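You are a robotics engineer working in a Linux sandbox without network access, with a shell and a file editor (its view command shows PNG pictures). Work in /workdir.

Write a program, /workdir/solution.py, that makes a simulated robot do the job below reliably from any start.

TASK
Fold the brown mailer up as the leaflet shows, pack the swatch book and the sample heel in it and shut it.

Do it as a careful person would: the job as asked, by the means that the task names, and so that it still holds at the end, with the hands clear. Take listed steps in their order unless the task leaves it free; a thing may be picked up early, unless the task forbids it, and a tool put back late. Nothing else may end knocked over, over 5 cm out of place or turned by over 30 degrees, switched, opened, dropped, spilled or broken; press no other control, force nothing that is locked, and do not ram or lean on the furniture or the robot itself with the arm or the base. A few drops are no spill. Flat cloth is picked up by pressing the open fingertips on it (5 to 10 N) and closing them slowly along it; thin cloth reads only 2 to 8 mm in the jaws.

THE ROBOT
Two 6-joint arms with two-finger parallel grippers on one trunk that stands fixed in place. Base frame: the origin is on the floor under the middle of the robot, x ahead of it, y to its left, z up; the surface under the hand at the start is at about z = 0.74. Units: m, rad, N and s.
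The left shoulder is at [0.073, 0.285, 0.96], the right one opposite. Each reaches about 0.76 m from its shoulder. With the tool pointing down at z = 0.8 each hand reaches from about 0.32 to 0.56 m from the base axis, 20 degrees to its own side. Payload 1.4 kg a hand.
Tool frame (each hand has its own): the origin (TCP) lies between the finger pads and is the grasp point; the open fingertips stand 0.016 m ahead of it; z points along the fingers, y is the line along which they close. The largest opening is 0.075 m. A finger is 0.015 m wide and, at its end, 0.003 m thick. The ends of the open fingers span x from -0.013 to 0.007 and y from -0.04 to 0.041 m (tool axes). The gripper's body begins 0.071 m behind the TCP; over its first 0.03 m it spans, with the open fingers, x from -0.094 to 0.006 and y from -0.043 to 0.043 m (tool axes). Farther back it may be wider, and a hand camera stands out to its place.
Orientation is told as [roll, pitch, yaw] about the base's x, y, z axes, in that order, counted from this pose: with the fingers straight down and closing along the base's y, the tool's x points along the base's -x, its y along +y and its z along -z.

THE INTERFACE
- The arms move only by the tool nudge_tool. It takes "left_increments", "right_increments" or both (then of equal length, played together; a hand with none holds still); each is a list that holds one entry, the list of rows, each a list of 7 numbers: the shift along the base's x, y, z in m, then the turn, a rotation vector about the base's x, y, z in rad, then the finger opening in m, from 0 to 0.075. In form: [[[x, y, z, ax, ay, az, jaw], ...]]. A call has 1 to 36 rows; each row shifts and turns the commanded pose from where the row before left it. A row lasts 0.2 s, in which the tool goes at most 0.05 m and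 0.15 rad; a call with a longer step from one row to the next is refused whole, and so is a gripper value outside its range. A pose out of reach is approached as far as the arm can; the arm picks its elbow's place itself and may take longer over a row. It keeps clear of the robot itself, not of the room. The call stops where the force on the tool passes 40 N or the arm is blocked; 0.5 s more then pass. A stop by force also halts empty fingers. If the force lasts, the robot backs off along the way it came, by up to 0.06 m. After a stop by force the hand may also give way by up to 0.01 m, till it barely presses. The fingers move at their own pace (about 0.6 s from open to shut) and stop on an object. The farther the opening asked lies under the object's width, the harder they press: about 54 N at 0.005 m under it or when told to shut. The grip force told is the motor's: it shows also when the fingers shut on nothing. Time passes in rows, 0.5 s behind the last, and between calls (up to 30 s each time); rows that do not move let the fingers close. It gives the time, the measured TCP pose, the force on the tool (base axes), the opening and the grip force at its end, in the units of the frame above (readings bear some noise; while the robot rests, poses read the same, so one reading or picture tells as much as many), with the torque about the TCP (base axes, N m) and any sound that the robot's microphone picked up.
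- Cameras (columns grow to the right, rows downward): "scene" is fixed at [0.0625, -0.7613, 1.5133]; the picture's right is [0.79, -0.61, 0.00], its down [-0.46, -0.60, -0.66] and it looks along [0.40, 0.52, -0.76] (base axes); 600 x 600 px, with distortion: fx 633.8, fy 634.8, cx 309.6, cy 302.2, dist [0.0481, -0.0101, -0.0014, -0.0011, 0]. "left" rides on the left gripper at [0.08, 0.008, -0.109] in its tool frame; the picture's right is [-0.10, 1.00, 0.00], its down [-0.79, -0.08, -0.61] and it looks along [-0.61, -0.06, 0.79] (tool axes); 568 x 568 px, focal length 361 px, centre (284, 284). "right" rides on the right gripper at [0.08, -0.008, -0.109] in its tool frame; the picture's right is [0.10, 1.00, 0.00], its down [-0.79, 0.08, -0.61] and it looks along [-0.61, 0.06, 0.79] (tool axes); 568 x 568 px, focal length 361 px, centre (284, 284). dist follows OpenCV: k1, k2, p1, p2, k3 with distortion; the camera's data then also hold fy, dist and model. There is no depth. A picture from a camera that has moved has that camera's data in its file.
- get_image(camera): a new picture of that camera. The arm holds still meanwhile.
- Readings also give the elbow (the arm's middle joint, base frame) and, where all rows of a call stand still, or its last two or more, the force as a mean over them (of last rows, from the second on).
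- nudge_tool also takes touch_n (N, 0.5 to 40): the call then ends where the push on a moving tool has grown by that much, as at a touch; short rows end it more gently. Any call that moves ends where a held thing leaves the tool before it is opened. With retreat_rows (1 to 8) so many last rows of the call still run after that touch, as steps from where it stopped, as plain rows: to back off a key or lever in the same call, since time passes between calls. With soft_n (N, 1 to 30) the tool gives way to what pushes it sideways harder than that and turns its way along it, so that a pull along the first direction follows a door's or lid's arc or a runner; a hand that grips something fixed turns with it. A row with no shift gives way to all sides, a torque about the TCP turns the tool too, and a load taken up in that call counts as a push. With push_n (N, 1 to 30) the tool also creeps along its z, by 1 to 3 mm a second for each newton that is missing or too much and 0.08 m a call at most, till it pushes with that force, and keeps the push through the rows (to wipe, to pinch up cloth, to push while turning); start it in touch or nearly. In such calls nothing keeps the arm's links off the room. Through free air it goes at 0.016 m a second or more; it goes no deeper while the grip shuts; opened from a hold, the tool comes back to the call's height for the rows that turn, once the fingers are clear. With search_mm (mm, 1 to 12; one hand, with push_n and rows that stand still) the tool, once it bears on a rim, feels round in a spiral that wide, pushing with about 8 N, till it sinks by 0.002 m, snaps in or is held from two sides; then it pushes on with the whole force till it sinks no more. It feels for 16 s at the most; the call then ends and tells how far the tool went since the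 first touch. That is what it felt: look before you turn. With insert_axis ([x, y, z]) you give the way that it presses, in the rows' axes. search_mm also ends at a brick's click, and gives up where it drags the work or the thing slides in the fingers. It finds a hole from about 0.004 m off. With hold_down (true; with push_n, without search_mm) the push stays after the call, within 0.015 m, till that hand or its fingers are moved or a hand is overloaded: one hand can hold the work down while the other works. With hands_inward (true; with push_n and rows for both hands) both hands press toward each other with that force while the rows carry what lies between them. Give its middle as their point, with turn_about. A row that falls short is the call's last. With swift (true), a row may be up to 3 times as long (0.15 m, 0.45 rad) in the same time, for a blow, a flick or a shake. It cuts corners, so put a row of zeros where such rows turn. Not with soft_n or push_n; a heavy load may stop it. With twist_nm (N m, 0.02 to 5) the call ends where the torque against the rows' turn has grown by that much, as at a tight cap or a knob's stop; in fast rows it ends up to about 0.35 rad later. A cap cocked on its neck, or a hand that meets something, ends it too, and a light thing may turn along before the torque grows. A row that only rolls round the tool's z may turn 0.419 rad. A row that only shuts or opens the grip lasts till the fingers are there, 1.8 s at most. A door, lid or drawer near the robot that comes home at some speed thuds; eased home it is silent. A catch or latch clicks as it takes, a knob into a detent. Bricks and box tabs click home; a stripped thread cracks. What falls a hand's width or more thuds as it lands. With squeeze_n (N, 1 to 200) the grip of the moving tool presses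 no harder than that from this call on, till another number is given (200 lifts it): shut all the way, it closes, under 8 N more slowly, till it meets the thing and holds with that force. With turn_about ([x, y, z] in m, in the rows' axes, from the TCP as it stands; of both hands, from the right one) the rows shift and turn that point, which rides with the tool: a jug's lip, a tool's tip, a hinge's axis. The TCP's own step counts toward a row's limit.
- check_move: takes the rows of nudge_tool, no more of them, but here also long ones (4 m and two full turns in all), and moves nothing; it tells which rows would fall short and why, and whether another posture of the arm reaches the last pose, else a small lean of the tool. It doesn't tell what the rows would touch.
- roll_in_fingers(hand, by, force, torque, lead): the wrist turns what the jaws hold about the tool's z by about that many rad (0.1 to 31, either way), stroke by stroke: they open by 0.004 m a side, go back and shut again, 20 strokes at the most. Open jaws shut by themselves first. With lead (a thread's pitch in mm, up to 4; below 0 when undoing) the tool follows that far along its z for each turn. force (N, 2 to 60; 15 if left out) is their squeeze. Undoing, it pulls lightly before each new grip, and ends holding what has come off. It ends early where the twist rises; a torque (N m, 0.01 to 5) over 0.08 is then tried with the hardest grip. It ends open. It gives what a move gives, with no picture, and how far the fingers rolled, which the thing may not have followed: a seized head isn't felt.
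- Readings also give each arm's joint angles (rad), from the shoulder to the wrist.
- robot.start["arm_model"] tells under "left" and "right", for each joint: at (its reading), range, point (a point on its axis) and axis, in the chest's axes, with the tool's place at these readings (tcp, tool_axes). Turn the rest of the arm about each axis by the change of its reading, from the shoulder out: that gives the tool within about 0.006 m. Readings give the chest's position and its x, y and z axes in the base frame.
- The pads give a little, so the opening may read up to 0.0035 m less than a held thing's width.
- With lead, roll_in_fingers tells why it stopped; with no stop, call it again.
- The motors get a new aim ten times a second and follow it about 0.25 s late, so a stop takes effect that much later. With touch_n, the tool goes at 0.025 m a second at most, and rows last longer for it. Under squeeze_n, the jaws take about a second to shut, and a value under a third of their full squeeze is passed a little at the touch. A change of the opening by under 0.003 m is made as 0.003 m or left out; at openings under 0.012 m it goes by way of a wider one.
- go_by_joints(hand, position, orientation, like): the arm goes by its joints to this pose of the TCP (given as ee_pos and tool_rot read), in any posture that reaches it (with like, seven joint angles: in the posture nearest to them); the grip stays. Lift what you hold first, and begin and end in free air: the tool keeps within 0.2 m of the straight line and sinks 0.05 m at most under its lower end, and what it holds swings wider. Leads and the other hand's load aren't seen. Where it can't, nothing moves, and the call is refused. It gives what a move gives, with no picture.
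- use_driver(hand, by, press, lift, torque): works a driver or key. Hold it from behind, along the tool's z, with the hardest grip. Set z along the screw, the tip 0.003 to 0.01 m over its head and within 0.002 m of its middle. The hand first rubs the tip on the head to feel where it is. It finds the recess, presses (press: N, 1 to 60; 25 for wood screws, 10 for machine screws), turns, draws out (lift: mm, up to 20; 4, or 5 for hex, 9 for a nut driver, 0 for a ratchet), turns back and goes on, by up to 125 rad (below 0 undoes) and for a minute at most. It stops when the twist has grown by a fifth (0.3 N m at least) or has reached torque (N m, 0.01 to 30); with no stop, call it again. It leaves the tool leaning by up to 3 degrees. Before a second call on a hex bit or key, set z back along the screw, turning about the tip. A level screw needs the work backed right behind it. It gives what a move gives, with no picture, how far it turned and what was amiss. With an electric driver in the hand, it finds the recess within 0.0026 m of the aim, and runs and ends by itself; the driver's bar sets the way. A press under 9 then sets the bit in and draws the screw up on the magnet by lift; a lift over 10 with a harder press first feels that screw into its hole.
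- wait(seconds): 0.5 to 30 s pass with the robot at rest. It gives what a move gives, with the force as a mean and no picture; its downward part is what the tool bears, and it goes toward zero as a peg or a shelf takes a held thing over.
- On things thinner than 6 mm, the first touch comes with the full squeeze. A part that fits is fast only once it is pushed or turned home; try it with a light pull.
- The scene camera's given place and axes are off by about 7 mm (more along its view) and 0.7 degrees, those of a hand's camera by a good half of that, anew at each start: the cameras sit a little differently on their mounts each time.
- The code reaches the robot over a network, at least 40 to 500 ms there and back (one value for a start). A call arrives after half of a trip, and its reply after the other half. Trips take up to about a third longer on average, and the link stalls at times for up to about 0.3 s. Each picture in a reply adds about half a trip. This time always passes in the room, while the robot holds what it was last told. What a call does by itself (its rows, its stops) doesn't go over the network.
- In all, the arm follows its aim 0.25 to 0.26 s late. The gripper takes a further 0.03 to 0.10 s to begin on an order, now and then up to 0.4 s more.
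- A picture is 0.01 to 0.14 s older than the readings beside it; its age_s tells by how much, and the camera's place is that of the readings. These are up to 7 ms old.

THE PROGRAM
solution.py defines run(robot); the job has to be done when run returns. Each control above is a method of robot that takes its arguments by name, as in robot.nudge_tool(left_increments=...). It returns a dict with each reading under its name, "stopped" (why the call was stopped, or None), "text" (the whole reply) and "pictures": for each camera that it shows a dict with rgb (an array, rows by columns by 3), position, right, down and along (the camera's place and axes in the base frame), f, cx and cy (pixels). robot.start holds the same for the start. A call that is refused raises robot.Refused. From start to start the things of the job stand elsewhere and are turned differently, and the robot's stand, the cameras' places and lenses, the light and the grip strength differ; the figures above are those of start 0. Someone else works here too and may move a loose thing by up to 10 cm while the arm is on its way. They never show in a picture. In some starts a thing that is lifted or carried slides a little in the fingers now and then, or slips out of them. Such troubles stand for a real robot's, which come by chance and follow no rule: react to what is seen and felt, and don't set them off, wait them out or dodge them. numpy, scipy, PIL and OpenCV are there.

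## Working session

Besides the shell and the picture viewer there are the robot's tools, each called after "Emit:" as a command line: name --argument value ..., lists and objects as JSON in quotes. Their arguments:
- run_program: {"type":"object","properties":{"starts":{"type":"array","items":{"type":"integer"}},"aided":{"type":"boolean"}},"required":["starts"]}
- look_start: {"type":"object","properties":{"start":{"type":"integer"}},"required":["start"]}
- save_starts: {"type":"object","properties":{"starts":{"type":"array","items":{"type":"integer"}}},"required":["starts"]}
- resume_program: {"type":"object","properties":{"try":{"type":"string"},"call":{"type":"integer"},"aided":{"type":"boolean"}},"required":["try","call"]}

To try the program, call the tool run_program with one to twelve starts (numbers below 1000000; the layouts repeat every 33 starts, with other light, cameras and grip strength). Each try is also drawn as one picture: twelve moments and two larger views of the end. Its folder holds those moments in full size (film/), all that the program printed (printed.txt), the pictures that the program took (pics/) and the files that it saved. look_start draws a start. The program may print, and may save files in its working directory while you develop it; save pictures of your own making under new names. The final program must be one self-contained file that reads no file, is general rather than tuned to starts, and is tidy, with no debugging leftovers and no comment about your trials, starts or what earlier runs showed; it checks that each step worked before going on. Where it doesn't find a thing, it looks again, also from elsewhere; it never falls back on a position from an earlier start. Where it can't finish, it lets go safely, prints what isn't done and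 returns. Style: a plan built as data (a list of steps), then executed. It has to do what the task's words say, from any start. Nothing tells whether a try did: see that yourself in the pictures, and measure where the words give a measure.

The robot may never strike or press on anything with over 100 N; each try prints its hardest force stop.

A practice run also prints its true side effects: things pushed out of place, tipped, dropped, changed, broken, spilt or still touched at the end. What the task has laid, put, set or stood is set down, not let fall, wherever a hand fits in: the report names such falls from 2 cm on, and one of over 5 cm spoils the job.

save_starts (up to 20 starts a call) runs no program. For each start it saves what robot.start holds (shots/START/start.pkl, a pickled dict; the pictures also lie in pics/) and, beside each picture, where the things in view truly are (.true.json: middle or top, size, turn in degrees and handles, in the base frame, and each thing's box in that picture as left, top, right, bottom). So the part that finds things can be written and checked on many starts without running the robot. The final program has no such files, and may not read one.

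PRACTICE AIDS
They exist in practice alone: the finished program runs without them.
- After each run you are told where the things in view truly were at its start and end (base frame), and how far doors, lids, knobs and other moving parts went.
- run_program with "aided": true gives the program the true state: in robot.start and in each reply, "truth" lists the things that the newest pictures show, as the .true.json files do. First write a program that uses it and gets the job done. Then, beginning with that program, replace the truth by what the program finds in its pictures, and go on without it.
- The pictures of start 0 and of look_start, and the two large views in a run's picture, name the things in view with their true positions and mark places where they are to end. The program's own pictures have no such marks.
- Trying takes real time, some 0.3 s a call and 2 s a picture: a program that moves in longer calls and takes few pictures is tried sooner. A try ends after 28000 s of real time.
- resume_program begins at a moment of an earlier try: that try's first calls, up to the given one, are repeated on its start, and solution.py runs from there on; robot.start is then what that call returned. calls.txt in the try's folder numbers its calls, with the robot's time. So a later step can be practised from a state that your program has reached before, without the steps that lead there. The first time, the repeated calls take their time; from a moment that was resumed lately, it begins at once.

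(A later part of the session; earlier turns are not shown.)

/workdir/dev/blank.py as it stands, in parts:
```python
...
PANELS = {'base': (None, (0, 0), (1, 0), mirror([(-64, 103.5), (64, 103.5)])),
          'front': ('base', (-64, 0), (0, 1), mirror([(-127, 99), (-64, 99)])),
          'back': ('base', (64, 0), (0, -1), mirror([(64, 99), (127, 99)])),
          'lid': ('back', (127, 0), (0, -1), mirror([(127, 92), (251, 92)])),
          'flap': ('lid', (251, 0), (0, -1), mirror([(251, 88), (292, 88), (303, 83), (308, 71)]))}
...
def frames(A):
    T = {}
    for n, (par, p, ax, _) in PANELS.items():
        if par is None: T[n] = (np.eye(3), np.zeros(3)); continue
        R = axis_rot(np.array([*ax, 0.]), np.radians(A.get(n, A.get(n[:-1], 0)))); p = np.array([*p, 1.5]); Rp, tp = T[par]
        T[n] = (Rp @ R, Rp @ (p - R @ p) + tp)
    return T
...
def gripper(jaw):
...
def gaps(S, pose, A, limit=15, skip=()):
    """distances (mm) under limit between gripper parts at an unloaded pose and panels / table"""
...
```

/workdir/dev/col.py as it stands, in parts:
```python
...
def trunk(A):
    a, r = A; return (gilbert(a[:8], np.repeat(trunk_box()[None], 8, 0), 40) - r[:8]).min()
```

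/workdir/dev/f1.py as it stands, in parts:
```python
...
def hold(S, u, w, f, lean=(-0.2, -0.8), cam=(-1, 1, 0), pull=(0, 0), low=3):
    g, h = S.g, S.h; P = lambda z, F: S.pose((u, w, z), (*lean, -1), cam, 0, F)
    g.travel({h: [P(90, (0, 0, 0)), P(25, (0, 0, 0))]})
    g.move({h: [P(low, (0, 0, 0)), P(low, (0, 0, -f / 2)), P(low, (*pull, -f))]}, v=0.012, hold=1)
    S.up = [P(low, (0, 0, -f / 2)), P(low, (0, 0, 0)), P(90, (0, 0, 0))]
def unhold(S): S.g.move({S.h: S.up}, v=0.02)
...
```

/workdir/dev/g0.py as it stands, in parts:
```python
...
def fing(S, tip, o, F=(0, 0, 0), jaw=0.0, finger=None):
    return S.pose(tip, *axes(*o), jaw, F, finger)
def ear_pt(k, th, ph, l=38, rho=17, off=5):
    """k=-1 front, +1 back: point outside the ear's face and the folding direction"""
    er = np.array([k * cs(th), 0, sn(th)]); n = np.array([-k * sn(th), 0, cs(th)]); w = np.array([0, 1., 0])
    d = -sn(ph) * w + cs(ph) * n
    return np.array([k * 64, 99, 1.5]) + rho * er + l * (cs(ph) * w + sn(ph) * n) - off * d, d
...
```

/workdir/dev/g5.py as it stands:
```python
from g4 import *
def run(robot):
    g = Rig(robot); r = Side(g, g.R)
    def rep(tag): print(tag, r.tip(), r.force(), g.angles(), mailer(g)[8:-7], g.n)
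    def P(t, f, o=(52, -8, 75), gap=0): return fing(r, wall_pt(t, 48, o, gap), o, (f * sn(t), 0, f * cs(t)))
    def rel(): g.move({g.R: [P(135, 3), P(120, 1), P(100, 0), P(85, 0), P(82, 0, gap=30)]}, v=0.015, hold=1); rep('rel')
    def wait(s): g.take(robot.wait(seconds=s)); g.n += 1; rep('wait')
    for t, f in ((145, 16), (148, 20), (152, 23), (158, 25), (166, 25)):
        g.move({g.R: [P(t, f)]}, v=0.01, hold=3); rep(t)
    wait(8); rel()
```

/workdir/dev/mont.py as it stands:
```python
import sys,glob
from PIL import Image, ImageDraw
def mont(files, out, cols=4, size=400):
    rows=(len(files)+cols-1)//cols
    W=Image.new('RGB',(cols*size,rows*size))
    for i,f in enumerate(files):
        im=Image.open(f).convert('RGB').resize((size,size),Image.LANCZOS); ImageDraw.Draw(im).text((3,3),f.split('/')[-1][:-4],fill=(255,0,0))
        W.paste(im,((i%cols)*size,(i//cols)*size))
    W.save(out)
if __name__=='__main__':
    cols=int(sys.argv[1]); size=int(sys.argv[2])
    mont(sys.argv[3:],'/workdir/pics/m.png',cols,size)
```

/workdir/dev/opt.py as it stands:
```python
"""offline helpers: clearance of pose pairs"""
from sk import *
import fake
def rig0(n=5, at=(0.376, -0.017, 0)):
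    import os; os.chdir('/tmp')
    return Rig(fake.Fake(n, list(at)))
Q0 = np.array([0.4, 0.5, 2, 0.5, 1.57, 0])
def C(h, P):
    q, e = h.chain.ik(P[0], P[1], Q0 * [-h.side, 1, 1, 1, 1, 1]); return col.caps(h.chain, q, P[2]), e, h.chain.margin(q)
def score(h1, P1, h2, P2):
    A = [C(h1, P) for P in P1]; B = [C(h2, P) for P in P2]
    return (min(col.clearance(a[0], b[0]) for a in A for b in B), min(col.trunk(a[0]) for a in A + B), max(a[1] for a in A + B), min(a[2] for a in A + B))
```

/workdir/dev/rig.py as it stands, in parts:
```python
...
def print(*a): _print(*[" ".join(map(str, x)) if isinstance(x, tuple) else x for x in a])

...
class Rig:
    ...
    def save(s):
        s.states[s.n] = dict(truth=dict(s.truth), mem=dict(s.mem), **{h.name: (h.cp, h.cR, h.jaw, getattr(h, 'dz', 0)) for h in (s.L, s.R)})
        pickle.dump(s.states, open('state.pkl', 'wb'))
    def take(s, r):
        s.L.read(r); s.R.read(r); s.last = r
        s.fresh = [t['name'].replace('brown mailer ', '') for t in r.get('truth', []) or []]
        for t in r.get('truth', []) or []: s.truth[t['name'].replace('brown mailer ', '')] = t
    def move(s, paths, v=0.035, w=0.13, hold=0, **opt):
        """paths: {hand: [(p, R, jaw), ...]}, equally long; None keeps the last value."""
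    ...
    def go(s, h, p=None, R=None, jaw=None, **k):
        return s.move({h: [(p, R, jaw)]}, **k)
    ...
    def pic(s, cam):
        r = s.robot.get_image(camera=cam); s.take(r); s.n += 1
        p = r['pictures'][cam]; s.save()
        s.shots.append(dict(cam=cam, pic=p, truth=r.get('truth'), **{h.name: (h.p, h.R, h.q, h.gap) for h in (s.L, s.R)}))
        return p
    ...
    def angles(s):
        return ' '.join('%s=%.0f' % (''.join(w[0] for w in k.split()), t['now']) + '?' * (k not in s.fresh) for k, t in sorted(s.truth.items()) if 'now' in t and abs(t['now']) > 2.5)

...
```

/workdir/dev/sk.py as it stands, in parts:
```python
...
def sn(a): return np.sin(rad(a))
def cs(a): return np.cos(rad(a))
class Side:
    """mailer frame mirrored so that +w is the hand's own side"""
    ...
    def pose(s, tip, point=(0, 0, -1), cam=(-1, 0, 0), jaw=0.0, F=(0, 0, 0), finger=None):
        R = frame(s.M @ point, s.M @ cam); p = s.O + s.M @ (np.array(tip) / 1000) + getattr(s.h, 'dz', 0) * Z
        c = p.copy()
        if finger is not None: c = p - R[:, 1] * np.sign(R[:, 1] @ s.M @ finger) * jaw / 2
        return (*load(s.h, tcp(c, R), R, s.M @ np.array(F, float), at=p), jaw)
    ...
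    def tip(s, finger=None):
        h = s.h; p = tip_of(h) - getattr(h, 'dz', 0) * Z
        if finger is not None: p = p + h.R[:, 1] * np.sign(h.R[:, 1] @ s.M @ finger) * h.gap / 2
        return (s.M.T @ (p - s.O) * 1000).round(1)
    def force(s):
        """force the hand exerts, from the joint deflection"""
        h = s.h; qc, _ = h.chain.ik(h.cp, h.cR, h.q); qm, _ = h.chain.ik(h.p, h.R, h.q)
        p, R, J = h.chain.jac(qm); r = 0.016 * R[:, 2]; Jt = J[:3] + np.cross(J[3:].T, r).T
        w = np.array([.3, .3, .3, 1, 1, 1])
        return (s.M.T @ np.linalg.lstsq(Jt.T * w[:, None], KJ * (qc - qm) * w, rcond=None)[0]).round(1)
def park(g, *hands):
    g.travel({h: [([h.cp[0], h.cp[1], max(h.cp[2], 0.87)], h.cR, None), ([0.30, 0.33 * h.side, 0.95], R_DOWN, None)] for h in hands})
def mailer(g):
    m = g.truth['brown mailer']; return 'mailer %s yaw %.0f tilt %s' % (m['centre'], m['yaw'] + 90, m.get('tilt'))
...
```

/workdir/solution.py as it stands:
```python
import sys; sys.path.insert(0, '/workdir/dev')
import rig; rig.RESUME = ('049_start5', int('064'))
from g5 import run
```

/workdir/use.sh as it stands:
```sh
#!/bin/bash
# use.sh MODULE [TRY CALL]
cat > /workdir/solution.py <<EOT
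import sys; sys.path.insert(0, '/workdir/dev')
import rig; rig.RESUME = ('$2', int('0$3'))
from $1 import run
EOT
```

Emit:
resume_program --try "049_start5" --call 64 --aided true

```text
start 5: the program ran to its end; ended at 163 s after 7 calls; force stops 0; side effects: mailer is still touched; picture: runs/055_start5/film.png
truly, at the start (base frame, m): brown mailer middle [0.395, -0.087, 0.741], turned -88.0 degrees; swatch book middle [0.324, 0.266, 0.748], turned 124.0 degrees; brown mailer inside top [0.399, -0.087, 0.743], turned -88.0 degrees; sample heel middle [0.369, -0.461, 0.748], turned 30.0 degrees; brown mailer left front ear middle [0.297, 0.039, 0.741], turned to -0.0 degrees (shut 90.0, open 0.0); brown mailer left wall top middle [0.39, 0.083, 0.741], turned to 0.0 degrees (shut 90.0, open 0.0); brown mailer left outer wall middle [0.391, 0.048, 0.741], turned to 0.0 degrees (shut 90.0, open 0.0); brown mailer left inner wall middle [0.389, 0.117, 0.741], turned to 0.0 degrees (shut 90.0, open 0.0); brown mailer right front ear middle [0.305, -0.218, 0.741], turned to -0.0 degrees (shut 90.0, open 0.0); brown mailer left back ear middle [0.485, 0.045, 0.741], turned to 0.0 degrees (shut 90.0, open 0.0); brown mailer right outer wall middle [0.4, -0.222, 0.741], turned to 0.0 degrees (shut 90.0, open 0.0); brown mailer right wall top middle [0.401, -0.257, 0.741], turned to 0.0 degrees (shut 90.0, open 0.0); brown mailer right inner wall middle [0.402, -0.291, 0.741], turned to 0.0 degrees (shut 90.0, open 0.0); brown mailer front wall middle [0.3, -0.09, 0.741], turned to 0.0 degrees (shut 90.0, open 0.0); brown mailer right back ear middle [0.494, -0.212, 0.741], turned to 0.0 degrees (shut 90.0, open 0.0); brown mailer back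 wall middle [0.491, -0.084, 0.741], turned to -0.0 degrees (shut 90.0, open 0.0)
truly, at the end (base frame, m): brown mailer middle [0.377, -0.009, 0.741], turned -87.0 degrees; swatch book middle [0.335, 0.349, 0.748], turned 179.0 degrees; brown mailer inside top [0.381, -0.008, 0.743], turned -87.0 degrees; brown mailer right front ear middle [0.302, -0.133, 0.774], turned to -45.1 degrees (shut 90.0, open 0.0); brown mailer back wall middle [0.468, -0.004, 0.758], turned to 32.4 degrees (shut 90.0, open 0.0); brown mailer front wall middle [0.317, -0.012, 0.773], turned to 96.6 degrees (shut 90.0, open 0.0); brown mailer left outer wall middle [0.371, 0.126, 0.741], turned to 0.0 degrees (shut 90.0, open 0.0); brown mailer left back ear middle [0.46, 0.124, 0.758], turned to 1.3 degrees (shut 90.0, open 0.0); brown mailer right outer wall middle [0.384, -0.143, 0.742], turned to 0.0 degrees (shut 90.0, open 0.0); brown mailer left front ear middle [0.291, 0.108, 0.774], turned to -45.1 degrees (shut 90.0, open 0.0); brown mailer left wall top middle [0.369, 0.161, 0.742], turned to 0.1 degrees (shut 90.0, open 0.0); brown mailer lid middle [0.547, 0.0, 0.809], turned to 0.5 degrees (shut 90.0, open 0.0); brown mailer right wall top middle [0.386, -0.178, 0.742], turned to -0.0 degrees (shut 90.0, open 0.0); brown mailer right back ear middle [0.473, -0.133, 0.758], turned to 0.0 degrees (shut 90.0, open 0.0); brown mailer left lid wing middle [0.542, 0.115, 0.81], turned to 0.0 degrees (shut 90.0, open 0.0); brown mailer right inner wall middle [0.387, -0.213, 0.742], turned to -0.0 degrees (shut 90.0, open 0.0)
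truly, parts that move: brown mailer left front ear turns from 90 (shut) to 0 (open) degrees: -0 at the start, -78.9 to -0 on the way, -45.1 at the end; brown mailer left wall top turns from 90 (shut) to 0 (open) degrees: 0 at the start, 0 to 0.1 on the way, 0.1 at the end; brown mailer left outer wall turns from 90 (shut) to 0 (open) degrees: 0 at the start, 0 to 0 on the way, 0 at the end; brown mailer left inner wall turns from 90 (shut) to 0 (open) degrees: 0 at the start, 0 to 0 on the way, 0 at the end; brown mailer right front ear turns from 90 (shut) to 0 (open) degrees: -0 at the start, -78.9 to -0 on the way, -45.1 at the end; brown mailer left back ear turns from 90 (shut) to 0 (open) degrees: 0 at the start, 0 to 1.3 on the way, 1.3 at the end; brown mailer right outer wall turns from 90 (shut) to 0 (open) degrees: 0 at the start, 0 to 0 on the way, 0 at the end; brown mailer right wall top turns from 90 (shut) to 0 (open) degrees: 0 at the start, 0 to 0 on the way, -0 at the end
   !! call 65 clear -0.000 trunk 0.023 {}
145 [-29.7  52.6  28.5] [  9.   -1.2 -14.2] bw=32 fw=144 lfe=-20 rfe=-20 rlw=16? 0.377, -0.009, 0.741] yaw 3 65
   !! call 66 clear 0.000 trunk 0.023 {}
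148 [-27.8  53.   25. ] [ 10.3  -0.9 -17.2] bw=32 fw=148 lfe=-31 rfe=-31 rlw=16? 0.377, -0.009, 0.741] yaw 3 66
   !! call 67 clear 0.000 trunk 0.023 {}
152 [-24.1  53.2  17.6] [  9.8   0.4 -17.5] bw=32 fw=159 lfe=-70 rfe=-70 rlw=16? 0.377, -0.009, 0.741] yaw 3 67
158 [-24.3  53.   15.1] [  8.8   0.  -21.5] bw=32 fw=161 lfe=-77 rfe=-77 rlw=16? 0.377, -0.009, 0.741] yaw 3 68
166 [-25.2  52.6  13.9] [  6.2  -1.1 -25.3] bw=32 fw=161 lfe=-79 rfe=-79 rlw=16? 0.377, -0.009, 0.741] yaw 3 69
wait [-25.1  52.6  13.8] [  6.2  -1.  -25.3] bw=32 fw=161 lfe=-79 rfe=-79 rlw=16? 0.377, -0.009, 0.741] yaw 3 70
   !! call 71 clear 0.000 trunk 0.015 {}
rel [-105.9   48.9   36.3] [0.1 0.8 1.7] bw=32 fw=97 lfe=-45 rfe=-45 rlw=16? 0.377, -0.009, 0.741] yaw 3 71
```

```bash
cd /workdir
cat > dev/h1.py <<'EOF'
from g4 import *
def wall(S, k, t, rr, w, o, f=0, gap=0, tilt=90):
    """fingertip on the outside of the front (k=-1) or back (k=1) wall"""
    a = max(t, 180 - tilt) if t > 130 else t
    return fing(S, (k * (64 + rr * cs(t) + (5 + gap) * sn(t)), w, 1.5 + rr * sn(t) - (5 + gap) * cs(t)), o, f * np.array([-k * sn(a), 0, cs(a)]))
BACK = [(26, 140, 80, (18, 22, -6), 0), (45, 140, 80, (18, 22, -6), 2), (65, 140, 80, (18, 22, -6), 2), (85, 135, 80, (18, 22, -6), 2), (100, 128, 80, (20, 22, -8), 2.3), (114, 120, 80, (22, 20, -5), 2.5),
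        (128, 100, 75, (30, 14, 12), 3), (136, 72, 62, (42, 0, 45), 5), (140, 47, 52, (52, -12, 80), 8)]
def wait(g, s): g.take(g.robot.wait(seconds=s)); g.n += 1; g.save()
def press(g, r, k, o, rep):
    for t, f in ((144, 16), (150, 21), (160, 23)):
        g.move({r.h: [wall(r, k, t, 46, 52, o, f, tilt=28)]}, v=0.01, hold=2); rep(t)
    wait(g, 8)
def run(robot):
    g = Rig(robot); L, R = g.L, g.R; l, r = Side(g, L), Side(g, R)
    def rep(tag): print(tag, r.tip(), r.force(), g.angles(), mailer(g)[8:-7], g.n)
    g.go(R, *arc(r, 24, 140, 0))
    g.move({L: [(L.p + 0.002 * Z, L.R), (L.p + 0.09 * Z,)]}, v=0.02)
    hold(l, 0, 62, 22, lean=(0, -0.6), cam=(0, 1, 0))
    g.move({R: [arc(r, t, 140, 3) for t in (23, 35, 48, 60, 76, 88)]}, v=0.02, hold=8); rep('up')
    g.move({R: [arc(r, t, 140, 0) for t in (70, 55, 36)]}, v=0.025)
    unhold(l); l = Side(g, L); hold(l, 20, 200, 26, lean=(0, -0.5), cam=(-1, 0.6, 0)); r = Side(g, R); rep('held')
    g.move({R: [wall(r, 1, *k) for k in BACK[1:6]]}, v=0.015, hold=1); rep('114')
    for k in BACK[6:]: g.move({R: [wall(r, 1, *k)]}, v=0.012, w=0.1, hold=1); rep(k[0])
    press(g, r, 1, BACK[-1][3], rep); g.pic('scene')
    g.move({R: [wall(r, 1, 152, 46, 52, (52, -12, 80), 4)] + [wall(r, 1, *k[:4], k[4] / 3) for k in BACK[:3:-1]] + [wall(r, 1, 88, 128, 80, (20, 22, -8)), wall(r, 1, 86, 128, 190, (20, 22, -8))]}, v=0.015, w=0.1, hold=1); rep('rel')
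    unhold(l); park(g, L, R); rep('free'); g.pic('scene')
EOF
cd dev; cat > t18.py <<'EOF'
from opt import *
from h1 import *
import blank
g=rig0(); l=Side(g,g.L); r=Side(g,g.R)
for k in BACK+[(160,46,52,(52,-12,80),0)]:
    P=wall(r,1,*k[:4]); c,e,m=C(g.R,wall(r,1,*k)); print(k[0], round(m,2), round(col.trunk(c),3), blank.gaps(r,P,dict(front=18,back=k[0],bear=-75*(k[0]>150)),8))
print(blank.gaps(l,l.pose((20,200,3),(0,-0.5,-1),(-1,0.6,0)),dict(front=18,back=160),25))
EOF
python3 t18.py; python3 fake.py h1 5 0.376 -0.007 2 | grep -E '!!|IK'; cd ..; ./use.sh h1 044_start5 46
```

```text
26 0.5 0.152 {'f+:lid': -1, 'f+:wingR': -1, 'f-:lid': -1, 'f-:wingR': -1}
45 0.47 0.124 {'f+:lid': -1, 'f+:wingR': -1, 'f-:lid': -1, 'f-:wingR': -1}
65 0.47 0.084 {'f+:lid': -1, 'f+:wingR': -1, 'f-:lid': -1, 'f-:wingR': -2}
85 0.48 0.038 {'f+:lid': -1, 'f+:wingR': -2, 'f-:lid': -1, 'f-:wingR': -2}
100 0.51 0.016 {'f+:lid': -1, 'f+:wingR': -1, 'f-:lid': -1, 'f-:wingR': -2}
114 0.52 0.006 {'f+:lid': -1, 'f+:wingR': -1, 'f-:lid': -1, 'f-:wingR': -2}
128 0.61 0.003 {'f+:lid': 0, 'f+:wingR': 1, 'f-:lid': -1, 'f-:wingR': -1}
136 0.76 0.039 {'f+:lid': 0, 'f-:back': 6, 'f-:lid': 0}
140 0.85 0.087 {'f+:back': 0, 'f-:back': 1}
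160 0.89 0.118 {'f+:back': 1, 'f-:back': 1}
{'f+:topL': 24, 'f+:innerL': 0, 'f-:topL': 22, 'f-:innerL': 0}
   !! call 2 clear 0.153 trunk 0.052 {'left': (np.float64(0.0535), 5, array([0.63, 0.51, 0.92, 1.54, 1.57, 0.63]))}
   !! call 3 clear 0.068 trunk 0.065 {'left': (np.float64(0.0154), 0, array([0.63, 0.51, 0.96, 1.54, 1.56, 0.57]))}
```

Emit:
resume_program --try "044_start5" --call 46 --aided true

```text
start 5: the program ran to its end; ended at 167 s after 23 calls; force stops 0; side effects: none; picture: runs/056_start5/film.png
truly, at the start (base frame, m): brown mailer middle [0.395, -0.087, 0.741], turned -88.0 degrees; swatch book middle [0.324, 0.266, 0.748], turned 124.0 degrees; brown mailer inside top [0.399, -0.087, 0.743], turned -88.0 degrees; sample heel middle [0.369, -0.461, 0.748], turned 30.0 degrees; brown mailer left front ear middle [0.297, 0.039, 0.741], turned to -0.0 degrees (shut 90.0, open 0.0); brown mailer left wall top middle [0.39, 0.083, 0.741], turned to 0.0 degrees (shut 90.0, open 0.0); brown mailer left outer wall middle [0.391, 0.048, 0.741], turned to 0.0 degrees (shut 90.0, open 0.0); brown mailer left inner wall middle [0.389, 0.117, 0.741], turned to 0.0 degrees (shut 90.0, open 0.0); brown mailer right front ear middle [0.305, -0.218, 0.741], turned to -0.0 degrees (shut 90.0, open 0.0); brown mailer left back ear middle [0.485, 0.045, 0.741], turned to 0.0 degrees (shut 90.0, open 0.0); brown mailer right outer wall middle [0.4, -0.222, 0.741], turned to 0.0 degrees (shut 90.0, open 0.0); brown mailer right wall top middle [0.401, -0.257, 0.741], turned to 0.0 degrees (shut 90.0, open 0.0); brown mailer right inner wall middle [0.402, -0.291, 0.741], turned to 0.0 degrees (shut 90.0, open 0.0); brown mailer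 front wall middle [0.3, -0.09, 0.741], turned to 0.0 degrees (shut 90.0, open 0.0); brown mailer right back ear middle [0.494, -0.212, 0.741], turned to 0.0 degrees (shut 90.0, open 0.0); brown mailer back wall middle [0.491, -0.084, 0.741], turned to -0.0 degrees (shut 90.0, open 0.0)
truly, at the end (base frame, m): brown mailer middle [0.373, -0.005, 0.741], turned -89.0 degrees; swatch book middle [0.335, 0.349, 0.748], turned 179.0 degrees; brown mailer inside top [0.377, -0.005, 0.743], turned -89.0 degrees; sample heel middle [0.369, -0.461, 0.748], turned 30.0 degrees; brown mailer right lid wing middle [0.407, -0.119, 0.864], turned to 15.9 degrees (shut 90.0, open 0.0); brown mailer right inner wall middle [0.378, -0.209, 0.742], turned to -0.0 degrees (shut 90.0, open 0.0); brown mailer left inner wall middle [0.368, 0.199, 0.742], turned to 0.2 degrees (shut 90.0, open 0.0); brown mailer right wall top middle [0.377, -0.175, 0.742], turned to 0.0 degrees (shut 90.0, open 0.0); brown mailer left wall top middle [0.368, 0.165, 0.742], turned to -0.2 degrees (shut 90.0, open 0.0); brown mailer right front ear middle [0.283, -0.136, 0.751], turned to 0.0 degrees (shut 90.0, open 0.0); brown mailer left front ear middle [0.277, 0.121, 0.751], turned to 1.2 degrees (shut 90.0, open 0.0); brown mailer right outer wall middle [0.376, -0.14, 0.742], turned to 0.0 degrees (shut 90.0, open 0.0); brown mailer left outer wall middle [0.369, 0.13, 0.742], turned to 0.0 degrees (shut 90.0, open 0.0); brown mailer right back ear middle [0.454, -0.123, 0.775], turned to -44.6 degrees (shut 90.0, open 0.0); brown mailer lid middle [0.411, -0.004, 0.864], turned to 1.7 degrees (shut 90.0, open 0.0); orange t-shirt middle [0.633, 0.393, 0.784], its own corners (two of the hem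, then the upper outer ends) [[0.625, 0.487, 0.744], [0.652, 0.383, 0.742], [0.504, 0.474, 0.752], [0.692, 0.462, 0.741]], the middle of its top edge [0.601, 0.283, 0.744], 12% lying open
truly, parts that move: brown mailer left front ear turns from 90 (shut) to 0 (open) degrees: -0 at the start, -0 to 1.3 on the way, 1.2 at the end; brown mailer left wall top turns from 90 (shut) to 0 (open) degrees: 0 at the start, -0.2 to 0.1 on the way, -0.2 at the end; brown mailer left outer wall turns from 90 (shut) to 0 (open) degrees: 0 at the start, 0 to 3.1 on the way, 0 at the end; brown mailer left inner wall turns from 90 (shut) to 0 (open) degrees: 0 at the start, 0 to 0.2 on the way, 0.2 at the end; brown mailer right front ear turns from 90 (shut) to 0 (open) degrees: -0 at the start, -0 to -0 on the way, 0 at the end; brown mailer left back ear turns from 90 (shut) to 0 (open) degrees: 0 at the start, -78.8 to 1.3 on the way, -44.6 at the end; brown mailer right outer wall turns from 90 (shut) to 0 (open) degrees: 0 at the start, 0 to 0 on the way, 0 at the end; brown mailer right wall top turns from 90 (shut) to 0 (open) degrees: 0 at the start, 0 to 0 on the way, 0 at the end
up [ 80.   85.5 129.9] [-4.3 -0.8  2. ] bw=80 fw=18 l=3 rlw=26 0.376, -0.007, 0.742] yaw 2 51
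held [194.9  79.9  80. ] [-0.5 -0.8 -0.4] bw=41 fw=18 rlw=17 0.373, -0.005, 0.742] yaw 1 55
114 [ 15.   82.3 111.3] [-0.5 -2.9 -1.7] bw=114 fw=18? l=5 rlw=17 0.373, -0.005, 0.742] yaw 1 56
128 [-2.8 74.7 81.6] [-0.6 -0.9 -2.3] bw=130 fw=18? l=5 rlw=16 0.373, -0.005, 0.742] yaw 1 57
136 [ 7.9 62.7 53.9] [-2.6 -0.1 -3.8] bw=138 fw=18 lbe=-4 l=5 rbe=-4 rlw=16 0.373, -0.005, 0.742] yaw 1 58
140 [11.3 55.2 39.7] [-2.7 -1.6 -9.9] bw=142 fw=18 lbe=-12 rbe=-12 rlw=16 0.373, -0.005, 0.741] yaw 1 59
144 [ 4.6 56.8 32.2] [ -5.5  -1.  -16.3] bw=147 fw=18 lbe=-23 rbe=-23 rlw=16 0.373, -0.005, 0.741] yaw 1 60
150 [ 1.  56.1 27.5] [ -8.3  -0.6 -20.1] bw=151 fw=18 lbe=-35 rbe=-35 rlw=16 0.373, -0.005, 0.741] yaw 1 61
160 [-1.5 56.5 21.8] [ -6.6  -0.9 -23.8] bw=156 fw=18 lbe=-53 rbe=-53 rlw=16 0.373, -0.005, 0.741] yaw 1 62
rel [ 77.9 188.5 127.9] [-0.2  0.9  0.5] bw=101? fw=18? lbe=-45 rbe=-45 rlw=16 0.373, -0.005, 0.742] yaw 1 66
free [-79.3 323.3 186.7] [0.2 0.1 1. ] bw=101? fw=18? lbe=-45 rbe=-45 rlw=16 0.373, -0.005, 0.741] yaw 1 68
```

```bash
cd /workdir
cat >> dev/blank.py <<'EOF'
def touch(S, pose, A, name):
    """how far (mm) the gripper is from a panel's outer face along its normal, and where (flat blank u, |v|)"""
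    from scipy.spatial import ConvexHull
    from matplotlib.path import Path
    p, R, jaw = pose; M = S.M @ np.diag([1, S.h.side, 1]); Rm = M.T @ R; pm = M.T @ (p - S.O) * 1000
    Rp, tp = frames(A)[name]; o = np.array(PANELS[name][3]); g = np.mgrid[o[:, 0].min():o[:, 0].max():1.5, o[:, 1].min():o[:, 1].max():1.5].reshape(2, -1).T
    g = g[Path(o).contains_points(g)]; best = (999, None, None)
    for k, v in gripper(jaw * 1000).items():
        E = ConvexHull((v @ Rm.T + pm - tp) @ Rp).equations; c = g @ E[:, :2].T + E[:, 3]; n = E[:, 2]
        with np.errstate(all='ignore'): t = -c / n
        hi = np.where(n > 1e-9, t, 1e9).min(1); lo = np.where(n < -1e-9, t, -1e9).max(1); ok = (hi > lo) & (np.where(abs(n) <= 1e-9, c, -1).max(1) < 0) & (lo < 0)
        if ok.any():
            i = np.where(ok, hi, -1e9).argmax()
            if -hi[i] < best[0]: best = (round(-hi[i]), round(abs(g[i, 0])), round(abs(g[i, 1])))
    return best
EOF
cat > dev/t18.py <<'EOF'
from opt import *
import rig; rig.print = lambda *a: None
from h1 import *
import blank, itertools
g=rig0(at=(0.41,0,0)); r=Side(g,g.R)
for k,name,os_ in ((-1,'fearR',[(48,-5,75),(45,20,80),(40,20,70),(45,30,90),(50,25,100),(35,15,55)]),(1,'bearR',[(45,0,-5),(45,-15,-5),(35,-10,-10),(40,10,-20),(45,35,-30)])):
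    for o in os_:
        out=[]
        for ph in (-65,-30,0,25,50):
            A=dict(front=84,back=84); A[name]=max(ph,-45)
            P=fing(r,ear_pt(k,84,ph,l=42,rho=14)[0],o); c,e,m=C(g.R,P); t=blank.touch(r,P,A,name)
            oth=min([v for n,v in blank.gaps(r,P,A,40,skip=('base','outerR','topR','innerR',name)).items()]+[40])
            out.append((t[0],t[1] and t[1]-64,t[2] and t[2]-99,oth,round(col.trunk(c)*1000),float(round(m,1))))
        print(name,o,str(out))
EOF
cd dev; python3 t18.py
```

```text
Traceback (most recent call last):
  File "/workdir/dev/t18.py", line 11, in <module>
    P=fing(r,ear_pt(k,84,ph,l=42,rho=14)[0],o); c,e,m=C(g.R,P); t=blank.touch(r,P,A,name)
                                                                  ~~~~~~~~~~~^^^^^^^^^^^^
  File "/workdir/dev/blank.py", line 55, in touch
    from matplotlib.path import Path
ModuleNotFoundError: No module named 'matplotlib'
```

```bash
cd /workdir && ls dev runs | head -150 && cat use.sh last.sh solution.py
```

```text
dev:
__pycache__
blank.py
col.json
col.py
coll.pkl
coll2.pkl
coll_a.pkl
coll_b.pkl
e1.py
e10.py
e11.py
e11b.py
e12.py
e13.py
e14.py
e15.py
e2.py
e3.py
e4.py
e5.py
e6.py
e7.py
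e8.py
e9.py
f1.py
f2.py
f3.py
fake.py
g0.py
g1.py
g2.py
g3.py
g4.py
g5.py
h1.py
kin.py
mont.py
opt.py
rect.py
rig.py
sk.py
t1.py
t10.py
t11.py
t12.py
t13.py
t14.py
t15.py
t16.py
t17.py
t18.py
t2.py
t3.py
t4.py
t5.py
t6.py
t7.py
t8.py
t9.py
w.py

runs:
003_start0
004_start0
005_start0
006_start0
007_start0
008_start0
009_start5
010_start5
011_start5
012_start5
013_start5
014_start5
015_start5
016_start5
017_start5
018_start5
019_start5
020_start11
021_start5
022_start5
023_start5
024_start5
025_start5
026_start5
027_start5
028_start5
029_start5
030_start5
031_start5
032_start5
033_start5
034_start5
035_start5
036_start5
037_start5
038_start5
039_start5
040_start5
041_start5
042_start5
043_start5
044_start5
045_start5
046_start5
047_start5
048_start5
049_start5
050_start5
051_start5
052_start5
053_start5
054_start5
055_start5
056_start5
#!/bin/bash
# use.sh MODULE [TRY CALL]
cat > /workdir/solution.py <<EOT
import sys; sys.path.insert(0, '/workdir/dev')
import rig; rig.RESUME = ('$2', int('0$3'))
from $1 import run
EOT
#!/bin/bash
# montage of the pictures of the newest run: cols size [skip]
cd /workdir; d=$(ls -d runs/* | tail -1); python3 dev/mont.py ${1:-4} ${2:-400} $(ls $d/pics/*.png | tail -n +${3:-4})
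import sys; sys.path.insert(0, '/workdir/dev')
import rig; rig.RESUME = ('044_start5', int('046'))
from h1 import run
```

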